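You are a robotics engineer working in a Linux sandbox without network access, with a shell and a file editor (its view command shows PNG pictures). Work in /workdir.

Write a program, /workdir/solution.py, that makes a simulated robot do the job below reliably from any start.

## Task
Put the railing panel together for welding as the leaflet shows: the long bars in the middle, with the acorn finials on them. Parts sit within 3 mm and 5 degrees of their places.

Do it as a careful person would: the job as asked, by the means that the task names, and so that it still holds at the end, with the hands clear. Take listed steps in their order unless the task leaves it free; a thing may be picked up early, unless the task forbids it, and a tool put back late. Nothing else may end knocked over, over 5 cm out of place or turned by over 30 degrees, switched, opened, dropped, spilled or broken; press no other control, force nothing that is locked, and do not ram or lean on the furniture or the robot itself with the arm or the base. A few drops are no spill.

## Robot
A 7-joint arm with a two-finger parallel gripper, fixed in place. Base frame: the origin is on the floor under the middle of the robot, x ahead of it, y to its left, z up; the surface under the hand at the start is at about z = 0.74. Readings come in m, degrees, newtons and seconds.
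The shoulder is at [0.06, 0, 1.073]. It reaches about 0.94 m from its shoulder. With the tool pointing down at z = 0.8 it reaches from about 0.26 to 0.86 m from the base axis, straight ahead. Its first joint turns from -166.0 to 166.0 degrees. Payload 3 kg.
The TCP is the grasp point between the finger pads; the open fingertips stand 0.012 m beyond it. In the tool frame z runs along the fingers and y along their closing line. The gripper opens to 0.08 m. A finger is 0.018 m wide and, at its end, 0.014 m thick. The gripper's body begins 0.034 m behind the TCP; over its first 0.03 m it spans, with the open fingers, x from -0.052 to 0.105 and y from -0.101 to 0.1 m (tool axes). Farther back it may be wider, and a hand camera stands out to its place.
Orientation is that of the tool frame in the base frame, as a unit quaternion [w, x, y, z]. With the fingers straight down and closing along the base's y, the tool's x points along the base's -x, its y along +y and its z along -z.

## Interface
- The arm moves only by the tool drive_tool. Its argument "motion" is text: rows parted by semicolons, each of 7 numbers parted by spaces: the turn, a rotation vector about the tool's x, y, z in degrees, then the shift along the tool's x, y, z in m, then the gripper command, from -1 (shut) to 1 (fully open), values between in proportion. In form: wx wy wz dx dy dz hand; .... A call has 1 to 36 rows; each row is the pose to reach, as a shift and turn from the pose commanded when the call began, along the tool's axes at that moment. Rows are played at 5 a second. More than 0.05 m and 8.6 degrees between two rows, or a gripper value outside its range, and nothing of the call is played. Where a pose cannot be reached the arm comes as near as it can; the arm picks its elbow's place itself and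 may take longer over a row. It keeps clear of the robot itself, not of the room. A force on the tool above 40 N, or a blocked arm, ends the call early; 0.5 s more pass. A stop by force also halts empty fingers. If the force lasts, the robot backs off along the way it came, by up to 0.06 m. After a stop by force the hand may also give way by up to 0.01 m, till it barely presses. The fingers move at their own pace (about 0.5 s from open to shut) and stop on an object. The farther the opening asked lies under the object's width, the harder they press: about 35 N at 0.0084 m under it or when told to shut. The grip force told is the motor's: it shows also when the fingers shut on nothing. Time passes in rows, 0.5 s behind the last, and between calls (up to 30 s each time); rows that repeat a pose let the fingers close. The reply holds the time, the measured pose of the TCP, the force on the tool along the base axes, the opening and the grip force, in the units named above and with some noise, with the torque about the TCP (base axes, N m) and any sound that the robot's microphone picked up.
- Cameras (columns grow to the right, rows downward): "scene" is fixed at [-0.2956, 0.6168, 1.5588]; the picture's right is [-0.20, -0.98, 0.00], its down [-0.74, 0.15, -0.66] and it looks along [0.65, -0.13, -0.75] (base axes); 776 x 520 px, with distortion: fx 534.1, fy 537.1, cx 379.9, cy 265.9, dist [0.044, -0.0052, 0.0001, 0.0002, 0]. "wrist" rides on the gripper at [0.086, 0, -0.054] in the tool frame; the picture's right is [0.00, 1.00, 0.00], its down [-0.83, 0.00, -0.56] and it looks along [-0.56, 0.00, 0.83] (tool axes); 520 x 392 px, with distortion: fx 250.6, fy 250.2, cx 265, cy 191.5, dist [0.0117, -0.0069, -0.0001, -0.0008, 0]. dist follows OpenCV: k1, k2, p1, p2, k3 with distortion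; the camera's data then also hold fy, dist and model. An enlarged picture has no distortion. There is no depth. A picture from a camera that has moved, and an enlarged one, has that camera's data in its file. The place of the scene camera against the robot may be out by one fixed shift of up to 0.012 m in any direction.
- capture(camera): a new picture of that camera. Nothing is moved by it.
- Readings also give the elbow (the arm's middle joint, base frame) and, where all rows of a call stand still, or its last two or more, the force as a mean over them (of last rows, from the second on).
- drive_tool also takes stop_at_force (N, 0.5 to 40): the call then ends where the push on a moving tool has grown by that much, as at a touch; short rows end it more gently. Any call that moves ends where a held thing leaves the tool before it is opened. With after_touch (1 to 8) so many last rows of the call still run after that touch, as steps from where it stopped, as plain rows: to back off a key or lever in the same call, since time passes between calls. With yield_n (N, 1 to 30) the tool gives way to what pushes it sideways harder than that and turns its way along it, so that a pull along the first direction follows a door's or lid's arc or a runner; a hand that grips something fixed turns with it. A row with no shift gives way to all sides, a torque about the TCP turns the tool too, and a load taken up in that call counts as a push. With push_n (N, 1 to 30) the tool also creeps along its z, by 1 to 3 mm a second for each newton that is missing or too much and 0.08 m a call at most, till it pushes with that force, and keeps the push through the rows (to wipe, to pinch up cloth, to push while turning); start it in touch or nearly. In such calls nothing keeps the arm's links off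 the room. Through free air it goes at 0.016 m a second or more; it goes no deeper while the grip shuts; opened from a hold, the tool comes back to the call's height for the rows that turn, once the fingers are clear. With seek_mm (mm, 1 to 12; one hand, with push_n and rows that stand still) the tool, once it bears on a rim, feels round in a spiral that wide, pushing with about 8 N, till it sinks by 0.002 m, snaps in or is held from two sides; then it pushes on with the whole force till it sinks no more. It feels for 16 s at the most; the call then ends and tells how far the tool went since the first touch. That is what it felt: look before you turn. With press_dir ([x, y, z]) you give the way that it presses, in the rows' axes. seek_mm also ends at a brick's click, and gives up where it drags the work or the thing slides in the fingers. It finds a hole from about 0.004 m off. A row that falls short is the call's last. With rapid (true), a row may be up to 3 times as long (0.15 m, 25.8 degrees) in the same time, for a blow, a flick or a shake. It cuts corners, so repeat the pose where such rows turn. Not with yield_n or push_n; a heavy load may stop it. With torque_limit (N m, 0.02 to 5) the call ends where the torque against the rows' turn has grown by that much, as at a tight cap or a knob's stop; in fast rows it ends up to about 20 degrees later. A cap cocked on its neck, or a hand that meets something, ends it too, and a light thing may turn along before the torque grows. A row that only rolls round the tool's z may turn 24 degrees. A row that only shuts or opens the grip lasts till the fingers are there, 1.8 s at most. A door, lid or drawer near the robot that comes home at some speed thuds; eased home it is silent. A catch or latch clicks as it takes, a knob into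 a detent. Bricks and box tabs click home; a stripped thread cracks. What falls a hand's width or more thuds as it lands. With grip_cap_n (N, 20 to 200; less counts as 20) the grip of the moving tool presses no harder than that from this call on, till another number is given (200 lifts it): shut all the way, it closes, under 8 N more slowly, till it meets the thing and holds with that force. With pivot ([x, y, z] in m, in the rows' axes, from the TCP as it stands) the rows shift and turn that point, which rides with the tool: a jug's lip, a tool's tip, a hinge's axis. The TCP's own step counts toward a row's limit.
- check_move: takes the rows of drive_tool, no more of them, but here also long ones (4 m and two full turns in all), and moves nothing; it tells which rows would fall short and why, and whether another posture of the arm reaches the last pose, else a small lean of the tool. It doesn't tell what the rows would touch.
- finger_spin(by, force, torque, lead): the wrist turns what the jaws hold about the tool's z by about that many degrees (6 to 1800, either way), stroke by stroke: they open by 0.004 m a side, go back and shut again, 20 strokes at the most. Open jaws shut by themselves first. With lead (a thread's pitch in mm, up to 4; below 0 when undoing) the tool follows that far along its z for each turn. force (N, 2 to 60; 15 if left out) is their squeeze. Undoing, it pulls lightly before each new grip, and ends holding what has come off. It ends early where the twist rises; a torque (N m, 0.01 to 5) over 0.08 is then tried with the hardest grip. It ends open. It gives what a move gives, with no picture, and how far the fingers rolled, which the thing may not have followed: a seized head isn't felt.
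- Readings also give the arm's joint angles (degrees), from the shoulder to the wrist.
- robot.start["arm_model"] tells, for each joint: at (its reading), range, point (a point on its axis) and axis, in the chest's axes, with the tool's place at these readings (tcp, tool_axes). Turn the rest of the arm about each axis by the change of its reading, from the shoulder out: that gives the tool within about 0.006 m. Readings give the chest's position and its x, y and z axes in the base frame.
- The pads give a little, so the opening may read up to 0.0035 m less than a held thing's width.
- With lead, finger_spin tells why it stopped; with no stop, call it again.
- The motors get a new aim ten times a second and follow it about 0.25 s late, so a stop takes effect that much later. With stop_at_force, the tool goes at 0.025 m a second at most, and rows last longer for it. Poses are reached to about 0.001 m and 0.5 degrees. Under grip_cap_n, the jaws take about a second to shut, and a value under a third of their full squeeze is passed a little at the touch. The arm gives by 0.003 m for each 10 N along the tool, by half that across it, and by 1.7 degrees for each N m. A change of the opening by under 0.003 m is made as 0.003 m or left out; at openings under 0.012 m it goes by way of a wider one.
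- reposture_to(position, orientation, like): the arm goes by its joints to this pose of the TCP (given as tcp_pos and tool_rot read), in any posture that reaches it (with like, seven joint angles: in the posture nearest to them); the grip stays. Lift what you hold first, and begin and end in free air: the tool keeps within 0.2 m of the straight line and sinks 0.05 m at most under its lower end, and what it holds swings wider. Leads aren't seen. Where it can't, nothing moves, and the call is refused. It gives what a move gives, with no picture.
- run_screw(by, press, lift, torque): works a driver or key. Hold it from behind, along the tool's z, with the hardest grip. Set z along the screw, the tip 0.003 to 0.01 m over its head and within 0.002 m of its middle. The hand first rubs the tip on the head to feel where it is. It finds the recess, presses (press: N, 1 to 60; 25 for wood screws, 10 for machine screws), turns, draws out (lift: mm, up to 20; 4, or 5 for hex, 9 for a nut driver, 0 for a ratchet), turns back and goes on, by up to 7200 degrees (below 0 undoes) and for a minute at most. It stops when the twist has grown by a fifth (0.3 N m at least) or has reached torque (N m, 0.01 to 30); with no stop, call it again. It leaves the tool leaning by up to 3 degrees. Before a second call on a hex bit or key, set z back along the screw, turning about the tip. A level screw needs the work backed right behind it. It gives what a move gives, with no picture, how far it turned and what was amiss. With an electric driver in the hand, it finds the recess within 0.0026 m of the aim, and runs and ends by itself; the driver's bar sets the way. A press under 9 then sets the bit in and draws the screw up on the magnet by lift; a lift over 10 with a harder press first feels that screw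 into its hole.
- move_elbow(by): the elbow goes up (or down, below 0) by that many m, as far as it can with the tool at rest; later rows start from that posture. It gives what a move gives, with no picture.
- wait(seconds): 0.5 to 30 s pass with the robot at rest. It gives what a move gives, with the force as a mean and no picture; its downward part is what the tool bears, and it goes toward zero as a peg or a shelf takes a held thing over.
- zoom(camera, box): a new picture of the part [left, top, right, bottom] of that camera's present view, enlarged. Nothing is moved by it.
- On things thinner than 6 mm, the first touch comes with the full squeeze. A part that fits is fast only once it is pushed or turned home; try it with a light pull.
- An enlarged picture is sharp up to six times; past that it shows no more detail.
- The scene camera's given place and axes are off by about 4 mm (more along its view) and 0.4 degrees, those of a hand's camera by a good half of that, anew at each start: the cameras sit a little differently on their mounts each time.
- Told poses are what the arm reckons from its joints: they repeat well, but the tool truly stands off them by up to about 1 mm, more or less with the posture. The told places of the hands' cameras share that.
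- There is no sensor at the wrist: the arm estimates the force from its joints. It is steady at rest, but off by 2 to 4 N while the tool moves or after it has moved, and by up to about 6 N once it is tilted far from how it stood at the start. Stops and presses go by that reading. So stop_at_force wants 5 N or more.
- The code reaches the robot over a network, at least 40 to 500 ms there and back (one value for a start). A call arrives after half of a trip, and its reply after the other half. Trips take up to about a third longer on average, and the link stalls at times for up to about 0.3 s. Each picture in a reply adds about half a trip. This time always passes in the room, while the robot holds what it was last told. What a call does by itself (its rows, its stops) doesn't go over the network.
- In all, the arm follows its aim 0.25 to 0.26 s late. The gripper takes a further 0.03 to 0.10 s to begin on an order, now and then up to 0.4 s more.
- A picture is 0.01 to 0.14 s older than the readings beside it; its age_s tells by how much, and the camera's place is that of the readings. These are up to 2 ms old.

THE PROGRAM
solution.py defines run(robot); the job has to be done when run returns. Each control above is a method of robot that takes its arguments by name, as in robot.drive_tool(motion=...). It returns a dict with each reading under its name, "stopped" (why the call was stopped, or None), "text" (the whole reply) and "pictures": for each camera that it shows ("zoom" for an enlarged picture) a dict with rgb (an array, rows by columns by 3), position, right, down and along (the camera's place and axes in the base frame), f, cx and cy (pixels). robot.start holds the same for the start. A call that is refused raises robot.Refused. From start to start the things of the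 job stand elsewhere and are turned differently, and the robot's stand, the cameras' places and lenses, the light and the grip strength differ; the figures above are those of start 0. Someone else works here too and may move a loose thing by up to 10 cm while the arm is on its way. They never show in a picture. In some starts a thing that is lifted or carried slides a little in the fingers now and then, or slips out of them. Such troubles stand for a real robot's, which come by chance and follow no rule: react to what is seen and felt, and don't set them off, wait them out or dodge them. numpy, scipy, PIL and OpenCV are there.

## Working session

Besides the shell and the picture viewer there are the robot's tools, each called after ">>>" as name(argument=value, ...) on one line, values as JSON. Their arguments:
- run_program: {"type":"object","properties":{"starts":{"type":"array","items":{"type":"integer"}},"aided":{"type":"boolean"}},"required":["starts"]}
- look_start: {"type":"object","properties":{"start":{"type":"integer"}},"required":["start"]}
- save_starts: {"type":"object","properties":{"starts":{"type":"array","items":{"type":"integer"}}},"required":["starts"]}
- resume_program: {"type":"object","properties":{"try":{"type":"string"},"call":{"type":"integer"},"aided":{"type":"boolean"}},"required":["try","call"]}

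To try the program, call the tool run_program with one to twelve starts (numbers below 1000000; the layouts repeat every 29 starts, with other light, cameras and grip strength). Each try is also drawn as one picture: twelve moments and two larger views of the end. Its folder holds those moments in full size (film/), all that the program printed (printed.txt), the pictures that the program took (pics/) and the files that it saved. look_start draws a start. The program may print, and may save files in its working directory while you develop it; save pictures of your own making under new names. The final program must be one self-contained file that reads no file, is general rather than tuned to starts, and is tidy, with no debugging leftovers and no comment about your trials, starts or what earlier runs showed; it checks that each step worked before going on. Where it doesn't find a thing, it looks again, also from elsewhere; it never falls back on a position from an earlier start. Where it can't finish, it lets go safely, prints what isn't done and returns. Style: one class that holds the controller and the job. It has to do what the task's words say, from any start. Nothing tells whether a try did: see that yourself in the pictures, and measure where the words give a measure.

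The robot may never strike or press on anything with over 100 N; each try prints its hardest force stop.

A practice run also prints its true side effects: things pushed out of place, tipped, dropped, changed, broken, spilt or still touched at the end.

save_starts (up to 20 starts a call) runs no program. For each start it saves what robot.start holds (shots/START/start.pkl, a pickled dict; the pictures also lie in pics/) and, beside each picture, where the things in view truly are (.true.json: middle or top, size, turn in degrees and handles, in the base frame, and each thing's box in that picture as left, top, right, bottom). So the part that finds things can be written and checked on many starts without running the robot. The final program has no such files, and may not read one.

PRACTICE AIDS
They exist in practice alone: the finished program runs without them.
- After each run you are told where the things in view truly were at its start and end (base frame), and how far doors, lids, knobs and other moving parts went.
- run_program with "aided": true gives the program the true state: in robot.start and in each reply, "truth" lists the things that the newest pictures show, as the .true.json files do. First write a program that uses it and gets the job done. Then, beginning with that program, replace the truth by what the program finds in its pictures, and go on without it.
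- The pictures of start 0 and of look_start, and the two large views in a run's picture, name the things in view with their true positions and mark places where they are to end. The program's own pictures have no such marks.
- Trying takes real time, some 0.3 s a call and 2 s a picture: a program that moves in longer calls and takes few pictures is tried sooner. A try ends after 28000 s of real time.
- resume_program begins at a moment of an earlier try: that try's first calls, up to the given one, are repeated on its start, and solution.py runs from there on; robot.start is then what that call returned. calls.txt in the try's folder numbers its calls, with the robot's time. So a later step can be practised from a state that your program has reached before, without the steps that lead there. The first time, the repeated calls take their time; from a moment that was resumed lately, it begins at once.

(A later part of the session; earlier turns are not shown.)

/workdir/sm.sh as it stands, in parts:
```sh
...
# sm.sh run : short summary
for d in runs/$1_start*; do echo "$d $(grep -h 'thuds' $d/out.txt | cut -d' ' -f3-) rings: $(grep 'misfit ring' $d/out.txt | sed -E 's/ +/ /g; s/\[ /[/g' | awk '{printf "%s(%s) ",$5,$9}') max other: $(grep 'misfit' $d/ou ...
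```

>>> run_program(starts=[209,59,118,26,246,11])

```text
start 209: the program ran to its end; ended at 1805 s after 852 calls; force stops 0; side effects: none; picture: runs/037_start209/film.png
truly, at the start (base frame, m): railing base middle [0.513, 0.298, 0.758], turned 142.0 degrees; short round bar middle [0.163, 0.594, 0.82], turned -45.0 degrees; spacer sleeve middle [0.387, 0.492, 0.752], turned -116.0 degrees; ball finial middle [0.308, 0.773, 0.763], turned -2.0 degrees; long round bar middle [0.269, 0.7, 0.834], turned -45.0 degrees; spacer sleeve middle [0.22, 0.747, 0.752], turned 155.0 degrees; acorn finial middle [0.522, 0.496, 0.764], turned 62.0 degrees; long round bar middle [0.198, 0.629, 0.834], turned -45.0 degrees; spacer sleeve middle [0.156, 0.513, 0.752], turned 161.0 degrees; acorn finial middle [0.358, 0.567, 0.764], turned 0.0 degrees; short round bar middle [0.233, 0.665, 0.82], turned -45.0 degrees; spacer sleeve middle [0.162, 0.448, 0.752], turned -129.0 degrees; ball finial middle [0.254, 0.551, 0.763], turned -61.0 degrees; drilled rail middle [0.349, 0.258, 0.747], turned -54.0 degrees; drilled rail middle [0.718, 0.195, 0.747], turned 37.0 degrees; tube ring middle [0.877, 0.231, 0.764], turned -139.0 degrees
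truly, at the end (base frame, m): railing base middle [0.513, 0.297, 0.758], turned 142.0 degrees; short round bar middle [0.435, 0.358, 0.824], turned -48.0 degrees; spacer sleeve middle [0.539, 0.276, 0.788], turned -79.0 degrees; ball finial middle [0.435, 0.358, 0.909], turned 86.0 degrees; long round bar middle [0.487, 0.317, 0.839], turned -40.0 degrees; spacer sleeve middle [0.435, 0.358, 0.788], turned 71.0 degrees; acorn finial middle [0.488, 0.318, 0.938], turned 68.0 degrees; long round bar middle [0.539, 0.277, 0.838], turned -51.0 degrees; spacer sleeve middle [0.591, 0.235, 0.788], turned -16.0 degrees; acorn finial middle [0.539, 0.277, 0.938], turned -8.0 degrees; short round bar middle [0.591, 0.236, 0.824], turned -37.0 degrees; spacer sleeve middle [0.487, 0.317, 0.788], turned 86.0 degrees; ball finial middle [0.591, 0.237, 0.909], turned -48.0 degrees; drilled rail middle [0.513, 0.297, 0.808], turned -38.0 degrees; drilled rail middle [0.513, 0.298, 0.872], turned -38.0 degrees; tube ring middle [0.462, 0.337, 0.84], turned 142.0 degrees
Setback: the short bar slipped out of the fingers.
Setback: the short bar slipped out of the fingers.
Setback: the rail slipped out of the fingers.
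Setback: the ball finial slipped out of the fingers.
Setback: the ball finial slipped out of the fingers.
Setback: the ball finial slipped out of the fingers.

start 59: the program ran to its end; ended at 1261 s after 646 calls; force stops 0; side effects: none; picture: runs/037_start59/film.png
truly, at the start (base frame, m): railing base middle [0.456, 0.342, 0.758], turned -180.0 degrees; short round bar middle [0.198, 0.559, 0.82], turned -45.0 degrees; spacer sleeve middle [0.285, 0.503, 0.752], turned -130.0 degrees; ball finial middle [0.433, 0.678, 0.763], turned -44.0 degrees; long round bar middle [0.304, 0.665, 0.834], turned -45.0 degrees; spacer sleeve middle [0.426, 0.59, 0.752], turned 13.0 degrees; acorn finial middle [0.627, 0.459, 0.764], turned -5.0 degrees; long round bar middle [0.233, 0.594, 0.834], turned -45.0 degrees; spacer sleeve middle [0.264, 0.429, 0.752], turned 12.0 degrees; acorn finial middle [0.485, 0.616, 0.764], turned 27.0 degrees; short round bar middle [0.269, 0.629, 0.82], turned -45.0 degrees; spacer sleeve middle [0.183, 0.441, 0.752], turned -163.0 degrees; ball finial middle [0.317, 0.814, 0.763], turned 160.0 degrees; drilled rail middle [0.642, 0.184, 0.747], turned -124.0 degrees; drilled rail middle [0.835, 0.221, 0.747], turned -152.0 degrees; tube ring middle [0.579, 0.026, 0.764], turned -52.0 degrees
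truly, at the end (base frame, m): railing base middle [0.456, 0.341, 0.758], turned -180.0 degrees; short round bar middle [0.358, 0.341, 0.824], turned -91.0 degrees; spacer sleeve middle [0.49, 0.341, 0.788], turned -32.0 degrees; ball finial middle [0.358, 0.341, 0.909], turned -44.0 degrees; long round bar middle [0.49, 0.341, 0.838], turned -43.0 degrees; spacer sleeve middle [0.555, 0.342, 0.788], turned -108.0 degrees; acorn finial middle [0.489, 0.341, 0.938], turned -34.0 degrees; long round bar middle [0.424, 0.341, 0.838], turned -45.0 degrees; spacer sleeve middle [0.358, 0.34, 0.788], turned 66.0 degrees; acorn finial middle [0.424, 0.341, 0.938], turned 27.0 degrees; short round bar middle [0.556, 0.341, 0.825], turned -92.0 degrees; spacer sleeve middle [0.423, 0.341, 0.788], turned 167.0 degrees; ball finial middle [0.556, 0.341, 0.909], turned -95.0 degrees; drilled rail middle [0.456, 0.341, 0.808], turned -180.0 degrees; drilled rail middle [0.457, 0.341, 0.872], turned 180.0 degrees; tube ring middle [0.523, 0.343, 0.84], turned -1.0 degrees

start 118: the program ran to its end; ended at 1370 s after 669 calls; force stops 0; side effects: none; picture: runs/037_start118/film.png
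truly, at the start (base frame, m): railing base middle [0.589, 0.244, 0.758], turned 63.0 degrees; short round bar middle [0.198, 0.488, 0.82], turned -45.0 degrees; spacer sleeve middle [0.381, 0.255, 0.752], turned 3.0 degrees; ball finial middle [0.502, 0.533, 0.763], turned -77.0 degrees; long round bar middle [0.304, 0.594, 0.834], turned -45.0 degrees; spacer sleeve middle [0.411, 0.637, 0.752], turned -20.0 degrees; acorn finial middle [0.369, 0.566, 0.764], turned -51.0 degrees; long round bar middle [0.233, 0.523, 0.834], turned -45.0 degrees; spacer sleeve middle [0.302, 0.476, 0.752], turned -166.0 degrees; acorn finial middle [0.558, 0.631, 0.764], turned 142.0 degrees; short round bar middle [0.269, 0.559, 0.82], turned -45.0 degrees; spacer sleeve middle [0.457, 0.03, 0.752], turned 69.0 degrees; ball finial middle [0.444, 0.421, 0.763], turned -138.0 degrees; drilled rail middle [0.658, 0.118, 0.747], turned 44.0 degrees; drilled rail middle [0.665, 0.035, 0.747], turned 48.0 degrees; tube ring middle [0.811, -0.14, 0.764], turned 137.0 degrees
truly, at the end (base frame, m): railing base middle [0.589, 0.245, 0.758], turned 63.0 degrees; short round bar middle [0.544, 0.156, 0.825], turned -118.0 degrees; spacer sleeve middle [0.544, 0.156, 0.788], turned -99.0 degrees; ball finial middle [0.544, 0.156, 0.909], turned -59.0 degrees; long round bar middle [0.604, 0.273, 0.839], turned -42.0 degrees; spacer sleeve middle [0.605, 0.274, 0.788], turned 118.0 degrees; acorn finial middle [0.574, 0.215, 0.938], turned -64.0 degrees; long round bar middle [0.574, 0.215, 0.838], turned -59.0 degrees; spacer sleeve middle [0.635, 0.332, 0.788], turned -29.0 degrees; acorn finial middle [0.605, 0.272, 0.938], turned -21.0 degrees; short round bar middle [0.635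, 0.333, 0.824], turned -27.0 degrees; spacer sleeve middle [0.574, 0.215, 0.788], turned 86.0 degrees; ball finial middle [0.635, 0.333, 0.909], turned -121.0 degrees; drilled rail middle [0.589, 0.244, 0.808], turned 62.0 degrees; drilled rail middle [0.589, 0.244, 0.872], turned 63.0 degrees; tube ring middle [0.587, 0.245, 0.84], turned 64.0 degrees
Setback: the sleeve is not where it was.
Setback: the ring is not where it was.

start 26: the program ran to its end; ended at 1379 s after 643 calls; force stops 0; side effects: none; picture: runs/037_start26/film.png
truly, at the start (base frame, m): railing base middle [0.498, 0.425, 0.758], turned -129.0 degrees; short round bar middle [0.163, 0.594, 0.82], turned -45.0 degrees; spacer sleeve middle [0.429, 0.637, 0.752], turned 146.0 degrees; ball finial middle [0.355, 0.582, 0.763], turned 171.0 degrees; long round bar middle [0.269, 0.7, 0.834], turned -45.0 degrees; spacer sleeve middle [0.381, 0.265, 0.752], turned 166.0 degrees; acorn finial middle [0.292, 0.451, 0.764], turned -86.0 degrees; long round bar middle [0.198, 0.629, 0.834], turned -45.0 degrees; spacer sleeve middle [0.148, 0.451, 0.752], turned -138.0 degrees; acorn finial middle [0.365, 0.675, 0.764], turned -159.0 degrees; short round bar middle [0.233, 0.665, 0.82], turned -45.0 degrees; spacer sleeve middle [0.215, 0.49, 0.752], turned 167.0 degrees; ball finial middle [0.377, 0.488, 0.763], turned 118.0 degrees; drilled rail middle [0.868, 0.137, 0.747], turned 102.0 degrees; drilled rail middle [0.669, 0.261, 0.747], turned 24.0 degrees; tube ring middle [0.624, 0.046, 0.764], turned 25.0 degrees
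truly, at the end (base frame, m): railing base middle [0.498, 0.425, 0.758], turned -129.0 degrees; short round bar middle [0.435, 0.348, 0.824], turned -41.0 degrees; spacer sleeve middle [0.561, 0.501, 0.788], turned 80.0 degrees; ball finial middle [0.435, 0.348, 0.909], turned 177.0 degrees; long round bar middle [0.519, 0.45, 0.838], turned -40.0 degrees; spacer sleeve middle [0.435, 0.348, 0.788], turned 171.0 degrees; acorn finial middle [0.519, 0.451, 0.938], turned -80.0 degrees; long round bar middle [0.477, 0.399, 0.838], turned -39.0 degrees; spacer sleeve middle [0.477, 0.399, 0.788], turned -101.0 degrees; acorn finial middle [0.477, 0.4, 0.938], turned -153.0 degrees; short round bar middle [0.561, 0.501, 0.824], turned -40.0 degrees; spacer sleeve middle [0.519, 0.45, 0.788], turned -129.0 degrees; ball finial middle [0.561, 0.501, 0.909], turned 124.0 degrees; drilled rail middle [0.498, 0.425, 0.872], turned -129.0 degrees; drilled rail middle [0.498, 0.424, 0.808], turned 51.0 degrees; tube ring middle [0.497, 0.425, 0.84], turned 50.0 degrees
Setback: the sleeve is not where it was.
Setback: the ring is not where it was.

start 246: the program ran to its end; ended at 1322 s after 635 calls; force stops 0; side effects: none; picture: runs/037_start246/film.png
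truly, at the start (base frame, m): railing base middle [0.441, -0.142, 0.758], turned 34.0 degrees; short round bar middle [0.435, 0.355, 0.82], turned -90.0 degrees; spacer sleeve middle [0.354, 0.238, 0.752], turned 147.0 degrees; ball finial middle [0.555, 0.151, 0.763], turned 171.0 degrees; long round bar middle [0.585, 0.355, 0.834], turned -90.0 degrees; spacer sleeve middle [0.371, 0.401, 0.752], turned -138.0 degrees; acorn finial middle [0.431, 0.212, 0.764], turned 101.0 degrees; long round bar middle [0.485, 0.355, 0.834], turned -90.0 degrees; spacer sleeve middle [0.496, 0.098, 0.752], turned -9.0 degrees; acorn finial middle [0.633, 0.015, 0.764], turned 3.0 degrees; short round bar middle [0.535, 0.355, 0.82], turned -90.0 degrees; spacer sleeve middle [0.332, 0.328, 0.752], turned -178.0 degrees; ball finial middle [0.639, -0.065, 0.763], turned -176.0 degrees; drilled rail middle [0.682, -0.241, 0.747], turned -93.0 degrees; drilled rail middle [0.414, -0.314, 0.747], turned 175.0 degrees; tube ring middle [0.585, -0.509, 0.764], turned 10.0 degrees
truly, at the end (base frame, m): railing base middle [0.441, -0.142, 0.758], turned 34.0 degrees; short round bar middle [0.359, -0.198, 0.824], turned -22.0 degrees; spacer sleeve middle [0.468, -0.124, 0.788], turned 17.0 degrees; ball finial middle [0.523, -0.086, 0.909], turned -154.0 degrees; long round bar middle [0.468, -0.124, 0.838], turned -132.0 degrees; spacer sleeve middle [0.413, -0.161, 0.788], turned 73.0 degrees; acorn finial middle [0.469, -0.124, 0.938], turned 90.0 degrees; long round bar middle [0.414, -0.161, 0.838], turned -148.0 degrees; spacer sleeve middle [0.359, -0.199, 0.788], turned -18.0 degrees; acorn finial middle [0.414, -0.161, 0.938], turned 8.0 degrees; short round bar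 middle [0.522, -0.086, 0.824], turned -101.0 degrees; spacer sleeve middle [0.522, -0.087, 0.788], turned 97.0 degrees; ball finial middle [0.36, -0.198, 0.909], turned -156.0 degrees; drilled rail middle [0.44, -0.143, 0.808], turned -146.0 degrees; drilled rail middle [0.44, -0.143, 0.872], turned -146.0 degrees; tube ring middle [0.388, -0.181, 0.84], turned 34.0 degrees

start 11: the program ran to its end; ended at 1753 s after 812 calls; force stops 0; side effects: none; picture: runs/037_start11/film.png
truly, at the start (base frame, m): railing base middle [0.535, -0.057, 0.758], turned -90.0 degrees; short round bar middle [0.485, 0.305, 0.82], turned -90.0 degrees; spacer sleeve middle [0.744, 0.1, 0.752], turned -139.0 degrees; ball finial middle [0.607, 0.269, 0.763], turned -90.0 degrees; long round bar middle [0.635, 0.305, 0.834], turned -90.0 degrees; spacer sleeve middle [0.572, 0.158, 0.752], turned 94.0 degrees; acorn finial middle [0.722, -0.021, 0.764], turned -122.0 degrees; long round bar middle [0.535, 0.305, 0.834], turned -90.0 degrees; spacer sleeve middle [0.36, -0.043, 0.752], turned -15.0 degrees; acorn finial middle [0.649, 0.065, 0.764], turned -40.0 degrees; short round bar middle [0.585, 0.305, 0.82], turned -90.0 degrees; spacer sleeve middle [0.421, -0.024, 0.752], turned 164.0 degrees; ball finial middle [0.707, 0.186, 0.763], turned 160.0 degrees; drilled rail middle [0.557, -0.296, 0.747], turned -3.0 degrees; drilled rail middle [0.478, -0.4, 0.747], turned -177.0 degrees; tube ring middle [0.36, -0.487, 0.764], turned 119.0 degrees
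truly, at the end (base frame, m): railing base middle [0.536, -0.057, 0.758], turned -90.0 degrees; short round bar middle [0.536, -0.156, 0.824], turned -133.0 degrees; spacer sleeve middle [0.535, 0.042, 0.788], turned 136.0 degrees; ball finial middle [0.538, 0.042, 0.909], turned -89.0 degrees; long round bar middle [0.536, -0.09, 0.838], turned -132.0 degrees; spacer sleeve middle [0.536, -0.024, 0.788], turned 109.0 degrees; acorn finial middle [0.536, -0.09, 0.938], turned -121.0 degrees; long round bar middle [0.536, -0.024, 0.839], turned -123.0 degrees; spacer sleeve middle [0.537, -0.156, 0.788], turned 32.0 degrees; acorn finial middle [0.538, -0.023, 0.938], turned 79.0 degrees; short round bar middle [0.536, 0.042, 0.825], turned -140.0 degrees; spacer sleeve middle [0.536, -0.09, 0.788], turned 135.0 degrees; ball finial middle [0.536, -0.156, 0.909], turned 160.0 degrees; drilled rail middle [0.536, -0.057, 0.808], turned -90.0 degrees; drilled rail middle [0.536, -0.057, 0.872], turned -90.0 degrees; tube ring middle [0.535, -0.124, 0.84], turned 90.0 degrees
Not right: the ball finial sits off its place.
```

```bash
cd /workdir; for s in 209 59 118 26 246 11; do echo "=== $s"; grep -E "SKEW|TIPS|plumbed|misfit rail|Not right|LAY" runs/037_start$s/out.txt | sed -E 's/ +/ /g; s/\[ /[/g' | cut -c1-150; done
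```

```text
=== 209
[365 753s] misfit rail 0.34 [0.82, 0.83] [-0.7 0.7 0.1] [0. 0. 0.2]
[511 1046s] misfit rail 0.5 [0.9, 0.9] [-1.5 -0.2 0.4] [0. 0. -0.3]
[519 1063s] plumbed True
[523 1070s] misfit rail 0.19 [0.84, 0.84] [0.4 -0.4 0.2] [0. 0. 0.5]
[527 1077s] TIPS [0.1 -0.8] [0.7 0. ] [-0.7 0.8] [0.3 1.4] base [512.8 296.6 739.6]
[531 1084s] misfit rail 0.19 [0.89, 0.89] [0.5 -0.1 0.2] [0. 0. 0.6]
[531 1084s] SKEW [0.1 3. 0. ]
[539 1101s] plumbed True
[543 1108s] misfit rail 0.8 [0.81, 0.81] [0.4 2.3 -0.5] [0. 0. 0.1]
[551 1124s] plumbed True
[555 1131s] misfit rail 0.18 [0.9, 0.89] [0.4 -0.4 0.2] [0. 0. -0.2]
[559 1138s] TIPS [-0.1 0.1] [0.3 0. ] [0.2 -0. ] [0.3 -0. ] base [512.8 296.8 739.5]
[563 1145s] misfit rail 0.18 [0.9, 0.9] [0.4 -0.3 0.2] [0. 0. -0.2]
[563 1145s] SKEW [-3. 0. 0.]
[571 1162s] plumbed True
[576 1170s] misfit rail 0.77 [0.87, 0.87] [-2.2 0.6 0.2] [0. 0. -0.]
[584 1187s] plumbed True
[588 1194s] misfit rail 0.19 [0.9, 0.9] [-0.2 0.5 0.2] [0. 0. 0.1]
[592 1201s] TIPS [-0.7 0. ] [-0.5 -0. ] [0. -0.1] [0.4 0. ] base [512.5 296.8 739.6]
[596 1208s] misfit rail 0.23 [0.92, 0.92] [-0.2 0.6 0.2] [0. 0. 0.1]
[596 1208s] SKEW [0.8 2.9 0. ]
[604 1225s] plumbed True
[608 1232s] misfit rail 0.73 [0.9, 0.9] [0.2 2.2 0.2] [0. 0. -0.2]
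[616 1248s] plumbed True
[620 1255s] misfit rail 0.23 [0.88, 0.88] [0.3 -0.6 0.2] [0. 0. 0.2]
[624 1262s] TIPS [0.1 -0.1] [0. 0.3] [-0.2 -0. ] [0.5 -0.1] base [512.7 296.9 739.7]
=== 59
[286 550s] misfit rail 0.42 [0.7, 0.7] [-1.2 -0.1 -0.5] [0. 0. 0.3]
[438 874s] misfit rail 0.55 [0.79, 0.79] [1.2 1.2 -0.1] [0. 0. 0.2]
[447 892s] plumbed True
[451 899s] misfit rail 0.18 [0.81, 0.81] [0.3 -0.3 -0.4] [0. 0. 0.1]
[455 906s] TIPS [-0.6 0.2] [0.3 0.1] [0.7 -0.7] [0.9 0.5] base [457.3 341.7 739.4]
[459 913s] misfit rail 0.18 [0.81, 0.81] [0.3 -0.4 -0.2] [0. 0. 0.1]
[459 913s] SKEW [-1.9 -2.3 0. ]
[467 930s] plumbed True
[471 937s] misfit rail 0.81 [0.72, 0.73] [-0.5 -2.4 -0.2] [0. 0. 0.1]
[479 953s] plumbed True
[483 960s] misfit rail 0.17 [0.79, 0.79] [0.2 0.4 -0.3] [0. 0. 0.1]
[487 968s] TIPS [-0.2 0.4] [-0. -0.6] [0.1 0.6] [-0.3 0.5] base [457.2 341.9 739.7]
[491 975s] misfit rail 0.18 [0.8, 0.8] [0.2 0.4 -0.3] [0. 0. 0.]
[491 975s] SKEW [2.3 -1.9 0. ]
[500 993s] plumbed True
[504 1000s] misfit rail 1.15 [0.37, 0.73] [2.2 -2.6 0. ] [0. 0. -0.1]
[513 1018s] plumbed True
[517 1025s] misfit rail 0.33 [0.82, 0.82] [0.1 1. -0.3] [0. 0. -0.2]
[521 1032s] TIPS [-0.5 1. ] [0.7 0.2] [0.5 -0.2] [0.4 0.5] base [457.2 341.8 739.7]
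[525 1039s] misfit rail 0.33 [0.83, 0.82] [0. 1. -0.1] [0. 0. -0.2]
[525 1039s] SKEW [-2.5 -1.7 0. ]
[534 1058s] plumbed True
[538 1065s] misfit rail 0.8 [0.76, 0.76] [-1.2 -2.1 -0.2] [0. 0. 0.1]
[546 1082s] plumbed True
[550 1088s] misfit rail 0.4 [0.75, 0.74] [0.6 -1. -0.3] [0. 0. -1.]
[554 1096s] TIPS [-0.1 0.4] [0. 0.2] [0.8 -1.6] [0.9 -3.6] base [457.2 341.5 739.5]
=== 118
[334 698s] misfit rail 0.48 [0.77, 0.77] [1.3 -0.6 0.1] [0. 0. 0.1]
[466 976s] misfit rail 0.43 [0.89, 0.9] [-1.2 0.4 0.4] [0. 0. 0.]
[470 984s] TIPS [-1.1 -0.2] [-0.3 0.1] [-0.6 -0.3] [0. 0.3] base [589.2 243.5 739.7]
[474 992s] misfit rail 0.44 [0.89, 0.89] [-1.1 0.6 0.3] [0. 0. 0.]
[474 992s] SKEW [-2.9 0.6 0. ]
[482 1011s] plumbed True
[486 1018s] misfit rail 0.88 [0.88, 0.88] [-2.4 0.9 0.6] [0. 0. 0.]
[494 1035s] plumbed True
[498 1042s] misfit rail 0.82 [0.89, 0.89] [-2.4 -0.1 0.4] [0. 0. 0.1]
[506 1059s] plumbed True
[510 1066s] misfit rail 0.57 [0.89, 0.89] [-1.6 0.5 0.2] [0. 0. 0.2]
[514 1073s] TIPS [-1.1 -0.1] [-1. -0.2] [-1. -0.5] [-0.6 0.1] base [589.1 243.7 739.6]
[518 1081s] misfit rail 0.59 [0.89, 0.89] [-1.6 0.5 0.4] [0. 0. 0.2]
[518 1081s] SKEW [-0.6 -2.9 0. ]
[526 1098s] plumbed True
[530 1105s] misfit rail 0.81 [0.56, 0.89] [-0.5 -2.3 0.4] [0. 0. 0.3]
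[538 1122s] plumbed True
[542 1129s] misfit rail 0.17 [0.91, 0.91] [0. 0.4 0.3] [0. 0. 0.2]
[546 1137s] TIPS [-0.6 -0.2] [0.2 -0.2] [0.9 -0.4] [0.7 -0. ] base [589. 243.6 739.8]
[550 1144s] misfit rail 0.11 [0.91, 0.91] [0. 0.3 0.2] [0. 0. 0.2]
[550 1144s] SKEW [-2.7 1.4 0. ]
[558 1161s] plumbed True
[562 1168s] misfit rail 0.94 [0.86, 0.87] [-2.3 1.6 0.3] [0. 0. 0.]
[570 1186s] plumbed True
[574 1193s] misfit rail 0.24 [0.89, 0.89] [-0.7 -0.2 0.2] [0. 0. -0.]
[578 1200s] TIPS [-0.4 -0.2] [0.1 -0.6] [-0.9 -0.3] [0.6 0.1] base [589. 243.6 739.5]
=== 26
[318 682s] misfit rail 0.18 [0.8, 0.8] [-0.5 -0.2 0.1] [0. 0. 0.6]
[453 993s] misfit rail 0.37 [0.92, 0.92] [-0.5 -0.9 0.4] [0. 0. 0.]
[457 1002s] TIPS [0.5 -0.4] [-0.1 -0.7] [-0. -0.] [0.6 0.1] base [498. 424.6 739.7]
[461 1010s] misfit rail 0.42 [0.9, 0.9] [-0.7 -0.9 0.5] [0. 0. 0.2]
[461 1010s] SKEW [-3. -0. 0.]
[469 1028s] plumbed True
[473 1036s] misfit rail 0.55 [0.91, 0.91] [-1.6 -0.1 0.1] [0. 0. -0.1]
[481 1055s] plumbed True
[485 1062s] misfit rail 0.18 [0.91, 0.91] [-0.5 -0.1 0.2] [0. 0. 0.2]
[489 1071s] TIPS [0.2 -0.4] [-1.2 -0.7] [-0.6 -0.3] [0.2 0.1] base [497.7 424.5 739.8]
[493 1079s] misfit rail 0.15 [0.91, 0.91] [-0.4 0. 0. ] [0. 0. 0.2]
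[493 1079s] SKEW [0. -3. 0.]
[501 1098s] plumbed True
[505 1106s] misfit rail 0.84 [0.53, 0.88] [-0.2 -2.5 0.2] [0. 0. 0.3]
[513 1124s] plumbed True
[517 1132s] misfit rail 0.13 [0.92, 0.92] [-0.2 -0.3 0.1] [0. 0. 0.2]
[521 1140s] TIPS [0.2 -0.4] [-0.8 -0.7] [-0.3 -0.2] [0.1 0.1] base [497.8 424.6 739.9]
[525 1148s] misfit rail 0.11 [0.92, 0.92] [-0.2 -0.2 0. ] [0. 0. 0.2]
[525 1148s] SKEW [-2.9 0.8 0. ]
[533 1167s] plumbed True
[537 1175s] misfit rail 0.89 [0.88, 0.87] [-2.5 0.8 0.3] [0. 0. 0.2]
[545 1194s] plumbed True
[549 1201s] misfit rail 0.24 [0.92, 0.92] [0.4 -0.5 0.3] [0. 0. 0.2]
[553 1210s] TIPS [0.1 -0.4] [-0.2 -0.3] [-0. -0.] [-0.1 0.1] base [497.7 424.6 739.9]
=== 246
[298 618s] misfit rail 0.23 [0.82, 0.82] [-0.7 0.2 -0. ] [0. 0. -0.3]
[468 980s] misfit rail 0.35 [0.8, 0.8] [-1. 0.3 -0.2] [0. 0. -0.2]
[472 988s] TIPS [0.1 0.4] [-0. 0.5] [0.1 0.8] [-0.3 0.7] base [441.6 -142. 739.3]
[476 995s] misfit rail 0.34 [0.81, 0.82] [-0.9 0.4 -0. ] [0. 0. -0.1]
[476 995s] SKEW [-2.9 -0.8 0. ]
[484 1014s] plumbed True
[488 1022s] misfit rail 0.33 [0.82, 0.82] [-0.7 -0.7 0.1] [0. 0. -0.1]
[492 1030s] TIPS [0.2 0.3] [-0.4 0.2] [0. 0.5] [-0.7 0.1] base [441.4 -141.8 739.3]
[496 1038s] misfit rail 0.31 [0.85, 0.86] [-0.8 -0.5 -0.1] [0. 0. -0.2]
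[496 1038s] SKEW [0.9 -2.9 0. ]
[504 1056s] plumbed True
[508 1063s] misfit rail 1.0 [0.42, 0.79] [1.4 -2.7 -0.2] [0. 0. 0.1]
[516 1082s] plumbed True
[520 1089s] misfit rail 0.26 [0.82, 0.82] [-0.7 0.1 -0.4] [0. 0. 0.3]
[524 1097s] TIPS [-0.1 0.7] [0.2 0.7] [0. 0.7] [-0.3 0.8] base [441.4 -141.8 739.3]
[528 1105s] misfit rail 0.29 [0.85, 0.85] [-0.7 0.1 -0.5] [0. 0. 0.2]
[528 1105s] SKEW [-3. -0.1 0. ]
[536 1123s] plumbed True
[540 1131s] misfit rail 0.35 [0.83, 0.84] [-1. 0. -0.1] [0. 0. 0.3]
[544 1138s] TIPS [0.3 0.6] [-0.2 0.8] [-0.2 0.8] [0.4 -0.7] base [441.6 -142. 739.4]
=== 11
[326 698s] misfit rail 0.56 [0.75, 0.75] [1.2 -1.2 0.1] [0. 0. -0.1]
[549 1245s] misfit rail 0.45 [0.81, 0.82] [-1.2 -0.7 0.1] [0. 0. -0.1]
[553 1253s] TIPS [-0.3 -0.6] [-0.3 -0.4] [0.2 -0.5] [-0.1 -0.1] base [534.6 -57.3 739.7]
[557 1261s] misfit rail 0.43 [0.82, 0.82] [-1.1 -0.5 0.3] [0. 0. -0.1]
[557 1261s] SKEW [-2.3 1.9 0. ]
[565 1279s] plumbed True
[569 1286s] misfit rail 1.08 [0.35, 0.72] [-2.3 2.3 0. ] [0. 0. -0.]
[577 1304s] plumbed True
[581 1311s] misfit rail 0.15 [0.73, 0.74] [0.3 -0.1 0.3] [0. 0. 0.2]
[585 1319s] TIPS [-0.6 -0.3] [0.5 -0.3] [-0.3 -0.5] [0.7 -0.1] base [534.7 -57.5 739.8]
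[589 1327s] misfit rail 0.2 [0.77, 0.77] [0.4 -0. 0.5] [0. 0. 0.2]
[589 1327s] SKEW [-1.9 -2.3 0. ]
[597 1345s] plumbed True
[601 1352s] misfit rail 0.57 [0.77, 0.77] [0.2 -1.6 0.4] [0. 0. 0.1]
[609 1370s] plumbed True
[613 1377s] misfit rail 0.51 [0.82, 0.82] [1.1 1. 0.5] [0. 0. -0.1]
[621 1395s] plumbed True
[625 1402s] misfit rail 0.31 [0.77, 0.77] [0.8 0.4 0.3] [0. 0. 0.2]
[629 1410s] TIPS [0.2 0.1] [0.5 -0.4] [1.3 0.2] [0.6 -0.1] base [534.7 -57.5 739.7]
[633 1418s] misfit rail 0.45 [0.81, 0.81] [1.1 0.4 0.6] [0. 0. 0.3]
[633 1418s] SKEW [-1.7 2.5 0. ]
[641 1436s] plumbed True
[645 1443s] misfit rail 0.68 [0.77, 0.75] [-0.2 2. 0.4] [0. 0. 0.3]
[653 1461s] plumbed True
[657 1468s] misfit rail 0.41 [0.76, 0.77] [0.7 -1. 0.2] [0. 0. -1.1]
[661 1476s] TIPS [-0. -0.3] [0.5 -0. ] [2. -3.3] [0.7 -2.4] base [534.8 -57.6 739.8]
Not right: the ball finial sits off its place.
```

```bash
cd /workdir; python3 t87.py | grep " 037" | cut -c1-200; grep -h "misfit ring" runs/037_*/out.txt | sed -E 's/ +/ /g; s/\[ /[/g' | awk '{print $5}' | sort -n | tr '\n' ' '; echo; n=$(grep -n "ball finial -0.099" runs/037_start11/out.txt | head -1 | cut -d: -f1); tail -n 75 runs/037_start11/out.txt | sed -E 's/ +/ /g; s/\[ /[/g' | cut -c1-170
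```

```text
  03711 0.066 [13. 26.5 0. ] [-89.5 15.4 0.1] 0.0015 0 | [-0. 0.4 0.6] [-0.1 -0.4 0. ] | True [-0.4 0.2 1.1] [-1.2, -0.6, -0.2] | 0.26 [-0.5 0.6 0.2] [0. 0. -0.4]
  03711 0.066 [-13. 30. 0.] [-89.7 4.9 -0.9] 0.003 0.0022 | [0.1 -0.3 -0.1] [0.9 0.1 -0.1] | True [-0.9 0. 0.1] [-2.6, -1.4, -0.9] | 0.6 [-0.7 1.4 0.8] [0. -0. 0.1]
  03711 0.066 [-13. 30. 0.] [-89.4 4.8 0.7] 0.003 0.0026 | [0.8 0.7 -0.6] [-0.7 0.2 0.1] | True [-0.5 0.1 -0.2] [-1.7, -1.3, -2.5] | 0.42 [1. 0.8 0.3] [-0. 0. -0.2]
  03711 0.066 [-13. 30. 0.] [-89.7 5. -0.5] 0.003 0.0026 | [0.2 -0.2 -0.4] [0.5 0. -0.1] | True [-0. -0.7 -0.1] [-1.9, -1.4, 0.1] | 0.36 [-0.8 0.7 0.3] [-0. 0. 1.4]
  037118 0.066 [13. 26.5 0. ] [242.6 15.1 -0. ] 0.003 0.0005 | [-0.3 -0.2 1.3] [0. -0.1 -0. ] | True [0.1 0. 0.1] [1.2, -0.6, 0.0] | 0.16 [-0.4 0. -0.2] [0. 0. -0.2]
  037209 0.066 [13. 26.5 0. ] [-38.1 15.4 -0.1] 0.0015 0 | [-0.1 0.1 0.9] [0.1 -0.4 -0. ] | True [0.3 -0.5 1.2] [0.7, -0.2, 2.0] | 0.24 [-0.6 0.1 0.4] [-0. 0. 0.2]
  037209 0.066 [-13. 30. 0.] [-38.3 4.8 -0.7] 0.003 0.0018 | [-0. -0.1 0.3] [0.7 0.2 -0.1] | True [-0.3 -1. -0.2] [1.0, -0.3, -1.2] | 0.56 [1.3 0.4 1. ] [0. 0. 0.6]
  037209 0.066 [-13. 30. 0.] [-38.3 4.7 -0.9] 0.003 0.0018 | [0.2 -0.2 0.2] [0.9 0.3 -0.1] | True [0.2 -0.3 -0.1] [0.1, 0.5, -0.6] | 0.23 [-0.3 0.3 0.6] [0. -0. 0.2]
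  037209 0.066 [-13. 30. 0.] [-38.2 4.8 -0.7] 0.003 0.0015 | [0.1 -0.3 0.6] [0.7 0.2 -0.1] | True [-0.3 -0. 0.4] [1.5, 0.0, -1.5] | 0.34 [-0.3 0.7 0.7] [-0. -0. 0.7]
  037246 0.066 [13. 26.5 0. ] [214.3 14.8 -0.2] 0.003 0 | [-1.9 0.2 1.7] [0.2 -4.8 -0. ] | True [0. 0.1 0.2] [1.2, 2.3, -1.5] | 0.36 [-1. 0.3 -0.2] [-0. 0. 0.]
  037246 0.066 [-13. 30. 0.] [214.2 5. -0.5] 0.003 0.0005 | [-0.5 -0.1 1.6] [0.5 0. -0. ] | True [-0.1 0.5 0. ] [0.5, 1.8, -2.1] | 0.31 [0.1 0.5 0.8] [-0. -0. 0.7]
  037246 0.066 [-13. 30. 0.] [214.2 4.9 -0.7] 0.003 0.0011 | [0.4 0.2 1. ] [0.7 0.1 -0.1] | True [0.4 0.1 0.2] [1.8, 0.0, -0.4] | 0.36 [-0.7 -0.6 0.6] [-0. -0. 0.2]
  037246 0.066 [-13. 30. 0.] [214.4 4.9 0.2] 0.003 0.0014 | [0.1 0.5 0.8] [-0.2 0.1 0.1] | True [0.4 -0.2 0.2] [0.1, 0.1, -1.8] | 0.63 [-1.4 -1.2 0.2] [0. -0. 0.2]
  03726 0.066 [13. 26.5 0. ] [230.7 15.1 0.1] 0.003 0 | [-1.9 0. 2.8] [-0.1 -0.1 0. ] | True [-0.2 0.1 -0.1] [1.7, -0.3, -0.4] | 0.36 [-0.9 0.6 -0.3] [0. 0. 0.1]
  03759 0.066 [13. 26.5 0. ] [180.2 14.8 0.1] 0.0015 0 | [-0.1 0.7 0.1] [-0.1 5.2 0. ] | False [0.4 -0.7 2.7] [-1.1, 0.4, 2.5] | 0.49 [-1.1 -0.8 -0.5] [-0. 0. 0.]
  03759 0.066 [13. 26.5 0. ] [180.3 15. 0.4] 0.003 0 | [-2.3 0.2 3.1] [-0.4 0. 0.1] | True [0.4 0.5 0.5] [-0.8, 1.2, 3.0] | 0.24 [0.3 0. -0.1] [-0. 0. 1.2]
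  03759 0.066 [13. 26.5 0. ] [180.2 15.2 -0. ] 0.003 0 | [-1.9 -0. 1.1] [0. -0.2 0. ] | False [-0.1 -0. 1.7] [1.5, 3.0, 2.8] | 0.29 [0.9 0.1 -0. ] [-0. 0. -0.3]
  03759 0.066 [13. 26.5 0. ] [180.2 15.4 0.1] 0.0015 0.0012 | [0.6 -0.4 -2.5] [-0.1 -0.4 -0. ] | True [-0.1 0.6 0.2] [0.1, 1.4, 2.3] | 0.47 [0.3 1.4 -0. ] [-0. -0. -0.5]
0.15 0.16 0.23 0.23 0.24 0.24 0.24 0.26 0.26 0.26 0.28 0.29 0.29 0.3 0.31 0.34 0.34 0.36 0.36 0.36 0.36 0.42 0.44 0.46 0.47 0.48 0.49 0.54 0.56 0.6 0.62 0.63 0.67 0.72 
[625 1402s] misfit rail 0.31 [0.77, 0.77] [0.8 0.4 0.3] [0. 0. 0.2]
[629 1410s] TIPS [0.2 0.1] [0.5 -0.4] [1.3 0.2] [0.6 -0.1] base [534.7 -57.5 739.7]
[633 1418s] misfit rail 0.45 [0.81, 0.81] [1.1 0.4 0.6] [0. 0. 0.3]
[633 1418s] SKEW [-1.7 2.5 0. ]
[636 1428s] feel True [0.7 0.4 0.6] [-2.2, -1.0, 0.7]
[641 1436s] plumbed True
[645 1443s] misfit rail 0.68 [0.77, 0.75] [-0.2 2. 0.4] [0. 0. 0.3]
[648 1454s] feel True [0.3 -0.4 0.2] [-2.2, -2.0, 0.7]
[653 1461s] plumbed True
[657 1468s] misfit rail 0.41 [0.76, 0.77] [0.7 -1. 0.2] [0. 0. -1.1]
[661 1476s] TIPS [-0. -0.3] [0.5 -0. ] [2. -3.3] [0.7 -2.4] base [534.8 -57.6 739.8]
[661 1476s] ===== ball finial -0.099
[661 1476s] pick ball finial [706.6 186.3 763.5] z[0.0, 0.0, 1.0] h0 att [135. 0. -0.] grip [-0. -0. -5.5] rel [105.5 0. -0. ] 0.012 0
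[667 1490s] feel True [-0.6 0. -0.2] [-1.7, -0.1, -0.7]
[669 1492s] gripped 0.0234 [0.76, 0.77, 0.8, 0.8]
[673 1499s] load [-2.1 -0.3 0.5] [0.3 0.3 -0. ] True 0.74
[673 1499s] base [-0.4 0.2 0.1] -0.00 tips [1. -0.3 0. ] [0.81, 0.67]
[673 1499s] release [135.5 -0.3 -0.3] 0.012 0
[675 1505s] feel True [0.2 0.1 1.9] [-1.2, 0.5, 0.9]
[682 1515s] misfit ball finial 0.34 [0.76, 0.76] [0.4 -0.5 0.8] [0.2 -0.1 -0. ]
[682 1515s] ===== ball finial 0.099
[682 1515s] pick ball finial [606.7 269.1 763.5] z[0.0, 0.0, 1.0] h0 att [270. 0. -0.] grip [-0. -0. -5.5] rel [120.5 0. -0. ] 0.012 0
[689 1533s] feel True [-0.1 0.8 0. ] [-1.5, -2.6, 1.2]
[691 1536s] gripped 0.0234 [0.64, 0.64, 0.72, 0.72]
[695 1541s] load [0.9 -0. 0.5] [-0.1 -0.5 0. ] True 0.71
[695 1541s] base [0.9 -0.3 -0. ] -0.02 tips [2.7 1.6 0. ] [0.62, 0.61]
[695 1541s] release [-89.5 0.5 0.1] 0.012 0
[697 1547s] feel True [0.6 -0.4 2.7] [-4.8, 0.8, 4.6]
[704 1559s] misfit ball finial 1.03 [0.29, 0.55] [0.5 -3. 0.5] [0.7 -0.4 -0. ]
[704 1559s] pick ball finial [537.5 41.8 908.9] z[0.01, -0.01, 1.0] h90 att [135.5 0.8 0.2] grip [-0. -0. -5.5] rel [120.5 0. -0. ] 0.012 0
[710 1572s] feel True [0.9 0.1 0. ] [-2.5, -2.7, 0.6]
[712 1574s] gripped 0.023 [0.87, 0.87, 0.79, 0.79]
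[715 1576s] load [-0.4 -0.5 0.3] [0.2 0.4 -0. ] True 0.67
[715 1576s] base [-0.2 0.3 0. ] 0.09 tips [3.1 -0.1 0. ] [0.8, 0.72]
[715 1576s] release [135.6 -0.4 -0.2] 0.012 0
[717 1583s] feel True [0.7 0.4 2.6] [-0.8, -1.2, 4.2]
[724 1594s] misfit ball finial 1.24 [0.5, 0.66] [1.1 -3.4 1.2] [0.5 -0.3 0. ]
[724 1594s] pick ball finial [537.5 42.7 909.5] z[0.01, -0.01, 1.0] h91 att [135.6 0.6 0.2] grip [-0. -0. -5.5] rel [120.6 0. -0. ] 0.012 0
[730 1606s] feel True [0.5 0.5 0.2] [-3.3, -0.7, -1.1]
[732 1608s] gripped 0.023 [0.87, 0.86, 0.82, 0.82]
[735 1610s] load [-0.4 -0.7 0.8] [-0. 0. 0.] True 0.66
[735 1610s] base [-0.3 0.2 -0.1] 0.05 tips [3. 0.7 0. ] [0.8, 0.66]
[735 1610s] release [135.6 -0. 0. ] 0.012 0
[737 1617s] feel True [0.6 -0.4 2.8] [-2.7, -0.2, 5.5]
[744 1628s] misfit ball finial 1.19 [0.24, 0.78] [0.6 -3.5 0.2] [1.1 -0. 0. ]
Not right: the ball finial sits off its place.
[744 1628s] ===== acorn finial -0.033
[744 1628s] pick acorn finial [721.9 -21. 764.5] z[0.0, 0.0, 1.0] h0 att [150. 0. -0.] grip [-0. -0. -6.5] rel [105.6 0. -0. ] 0.012 0
[750 1640s] feel True [-0.1 0.2 -0.6] [-1.6, 0.5, -0.3]
[752 1642s] gripped 0.0237 [0.81, 0.81, 0.78, 0.78]
[756 1648s] load [-1.3 -0.1 0.5] [0. -0.3 -0. ] True 0.77
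[756 1648s] base [-0.3 0. 0. ] -0.01 tips [1.4 -0.3 0. ] [0.8, 0.66]
[756 1648s] release [150.6 0.3 -0. ] 0.012 0
[758 1653s] feel True [0.6 -0.1 1.9] [-2.0, -2.1, 1.2]
[765 1662s] misfit acorn finial 0.34 [0.74, 0.74] [0. -0.4 0.9] [0.1 0.1 -0. ]
[765 1662s] ===== acorn finial 0.033
[765 1662s] pick acorn finial [648.8 65.1 764.5] z[0.0, 0.0, 1.0] h0 att [0. -15. -0.] grip [0. -0. -6.5] rel [120.6 -15. -0. ] 0.012 0
[772 1680s] feel True [0.1 -0.3 -0.1] [-1.2, -1.8, 1.8]
[774 1683s] gripped 0.0234 [0.75, 0.75, 0.84, 0.84]
[780 1696s] load [0.4 -0.6 -0.8] [0.2 0.3 -0. ] True 0.76
[780 1696s] base [0. 0.1 0.1] 0.01 tips [3.2 1.1 0. ] [0.74, 0.8]
[780 1696s] release [120.7 -15.3 -0.2] 0.012 0
[782 1702s] feel False [0.8 0.1 2.9] [-2.9, -0.3, -0.6]
[789 1714s] misfit acorn finial 1.23 [0.26, 0.84] [1.2 -3.3 1.1] [0.7 0.4 0. ]
[789 1714s] pick acorn finial [537.4 -22.8 938.6] z[0.01, 0.01, 1.0] h91 att [225.6 0.7 -0.2] grip [-0. -0. -6.5] rel [120.6 0. -0. ] 0.012 0
[795 1726s] feel True [0.3 0.2 0.2] [-1.9, -1.8, -1.5]
[797 1728s] gripped 0.0237 [0.82, 0.83, 0.88, 0.88]
[800 1730s] load [0.9 -0. 0.6] [-0.1 -1. 0. ] True 0.76
[800 1730s] base [0.8 -0.5 -0.1] -0.04 tips [2.4 2.2 0. ] [0.79, 0.68]
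[800 1730s] release [225.6 1. 0.1] 0.012 0
[802 1735s] feel False [0.6 -0.2 3. ] [-1.3, -1.4, -0.8]
[809 1746s] misfit acorn finial 0.89 [0.57, 0.83] [1.3 -2.1 1. ] [0.5 0.4 0. ]
[811 1749s] withdraw [6.6, 25.0, -7.8, 76.3, 2.6, 100.8, -1.7]
[812 1752s] thuds []
[812 1752s] end real 2461 cpu 303
```

```bash
cd /workdir; for s in 118 26; do echo == $s; grep -n -A22 "===== ring -0.066" runs/037_start$s/out.txt | sed -E 's/ +/ /g; s/\[ /[/g' | cut -c1-210 | tail -n 16; done; grep -n "def by_its_ends" -A22 src/*.py | cut -d- -f3-
```

```text
== 118
129-[371 773s] feel True [0.2 -0.1 -0.5] [2.5, -0.6, 0.4]
130-[378 785s] misfit ring 0.62 [0.71, 0.7] [0.1 1.6 1. ] [0. 0. 0.4]
131-[378 785s] ===== ring 0.066
132-[378 785s] pick ring [920.6 121.3 763.9] z[1.0, 0.06, 0.0] h3 att [183.2 -33. -0. ] grip [-3. 0. 13.] rel [-41.4 -33. -0. ] 0.012 0
133-[384 811s] feel True [-0.3 -0.2 -0.1] [1.9, -0.7, -0.2]
134-[386 813s] gripped 0.0477 [0.9, 0.9, 0.84, 0.82]
135-[386 813s] set down ring [350.7 330.3 763.9] z[-0.75, 0.66, 0.0] h139
136-[389 821s] load [-1.7 0.3 0.4] [-0.3 -0.6 -0. ] True 0.73
137-[392 828s] feel False [-0. 0.5 0.6] [1.5, -1.0, 2.1]
138-[395 832s] pick ring [350.7 330.3 763.9] z[-0.75, 0.66, 0.0] h139 att [228.6 10. -0. ] grip [13. 26.5 0. ] rel [242.6 15. 0. ] 0.0015 0
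139-[400 842s] feel True [0.1 0.2 -0. ] [0.7, -2.1, 0.8]
140-[402 845s] gripped 0.0196 [0.87, 0.87, 0.89, 0.89]
141-[406 850s] load [-0.3 -0.2 1.3] [0. -0.1 -0. ] True 0.83
142-[406 850s] base [-0.1 0.5 0.8] 0.03 tips [0. 0. 0.] [0.75, 0.72, 0.0]
143-[406 850s] release [242.6 15.1 -0. ] 0.003 0.0005
144-[408 859s] feel True [0.1 0. 0.1] [1.2, -0.6, 0.0]
== 26
124-[354 763s] feel True [0.1 0.5 0.2] [1.3, 0.1, 1.3]
125-[361 776s] misfit ring 0.54 [0.72, 0.73] [1.6 0.1 0.2] [-0. 0. 0.]
126-[361 776s] ===== ring 0.066
127-[361 776s] pick ring [443.2 158.7 763.9] z[-0.31, 0.95, 0.0] h108 att [198. 15. -0.] grip [13. 26.5 0. ] rel [230.6 15. 0. ] 0.003 0.001
128-[367 790s] feel True [0.2 -0.3 0.2] [1.8, -0.4, 0.2]
129-[369 793s] gripped 0.0194 [0.82, 0.82, 0.93, 0.93]
130-[373 800s] load [-1.9 0. 2.8] [-0.1 -0.1 0. ] True 0.78
131-[373 800s] base [0.4 0.3 0.3] 0.02 tips [0. 0. 0.] [0.72, 0.65, 0.0]
132-[373 800s] release [230.7 15.1 0.1] 0.003 0
133-[375 809s] feel True [-0.2 0.1 -0.1] [1.7, -0.3, -0.4]
134-[382 822s] misfit ring 0.36 [0.66, 0.64] [-0.9 0.6 -0.3] [0. 0. 0.1]
135-[382 822s] AGAIN
136-[382 822s] pick ring [539.8 475.4 839.8] z[0.77, -0.63, 0.0] h51 att [230.6 15. 0. ] grip [13. 26.5 0. ] rel [230.6 15. 0. ] 0.0015 0
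137-Setback: the ring is not where it was.
138-[405 881s] study [114. 909. 754.9] [] [0.37]
139-[409 893s] misfit ring 0.48 [0.66, 0.67] [-1.4 -0. -0.4] [-0. -0. 0.4]
src/vision.py:254:def by_its_ends(part, views, others):
    """A part as it is given; but a rail, whose holes all look alike, one hole farther on if its ends show there."""
    if part.kind != "rail":
        return part
    ends = np.repeat(part.shape.edges[np.abs(part.shape.edges[:, 0]) > part.shape.half[0] - 1e-6], 4, axis=0)
    guesses = [part, *(moved(part, part.p + shift * part.axes[:, 0]) for shift in (-PITCH, PITCH))]
    matches = [slide(with_edges(guess, ends), views, others, part.axes.T[:2], 0.003)[1] for guess in guesses]
    return guesses[np.argmax([max(matches[0], 0.35), *matches[1:]])]
```

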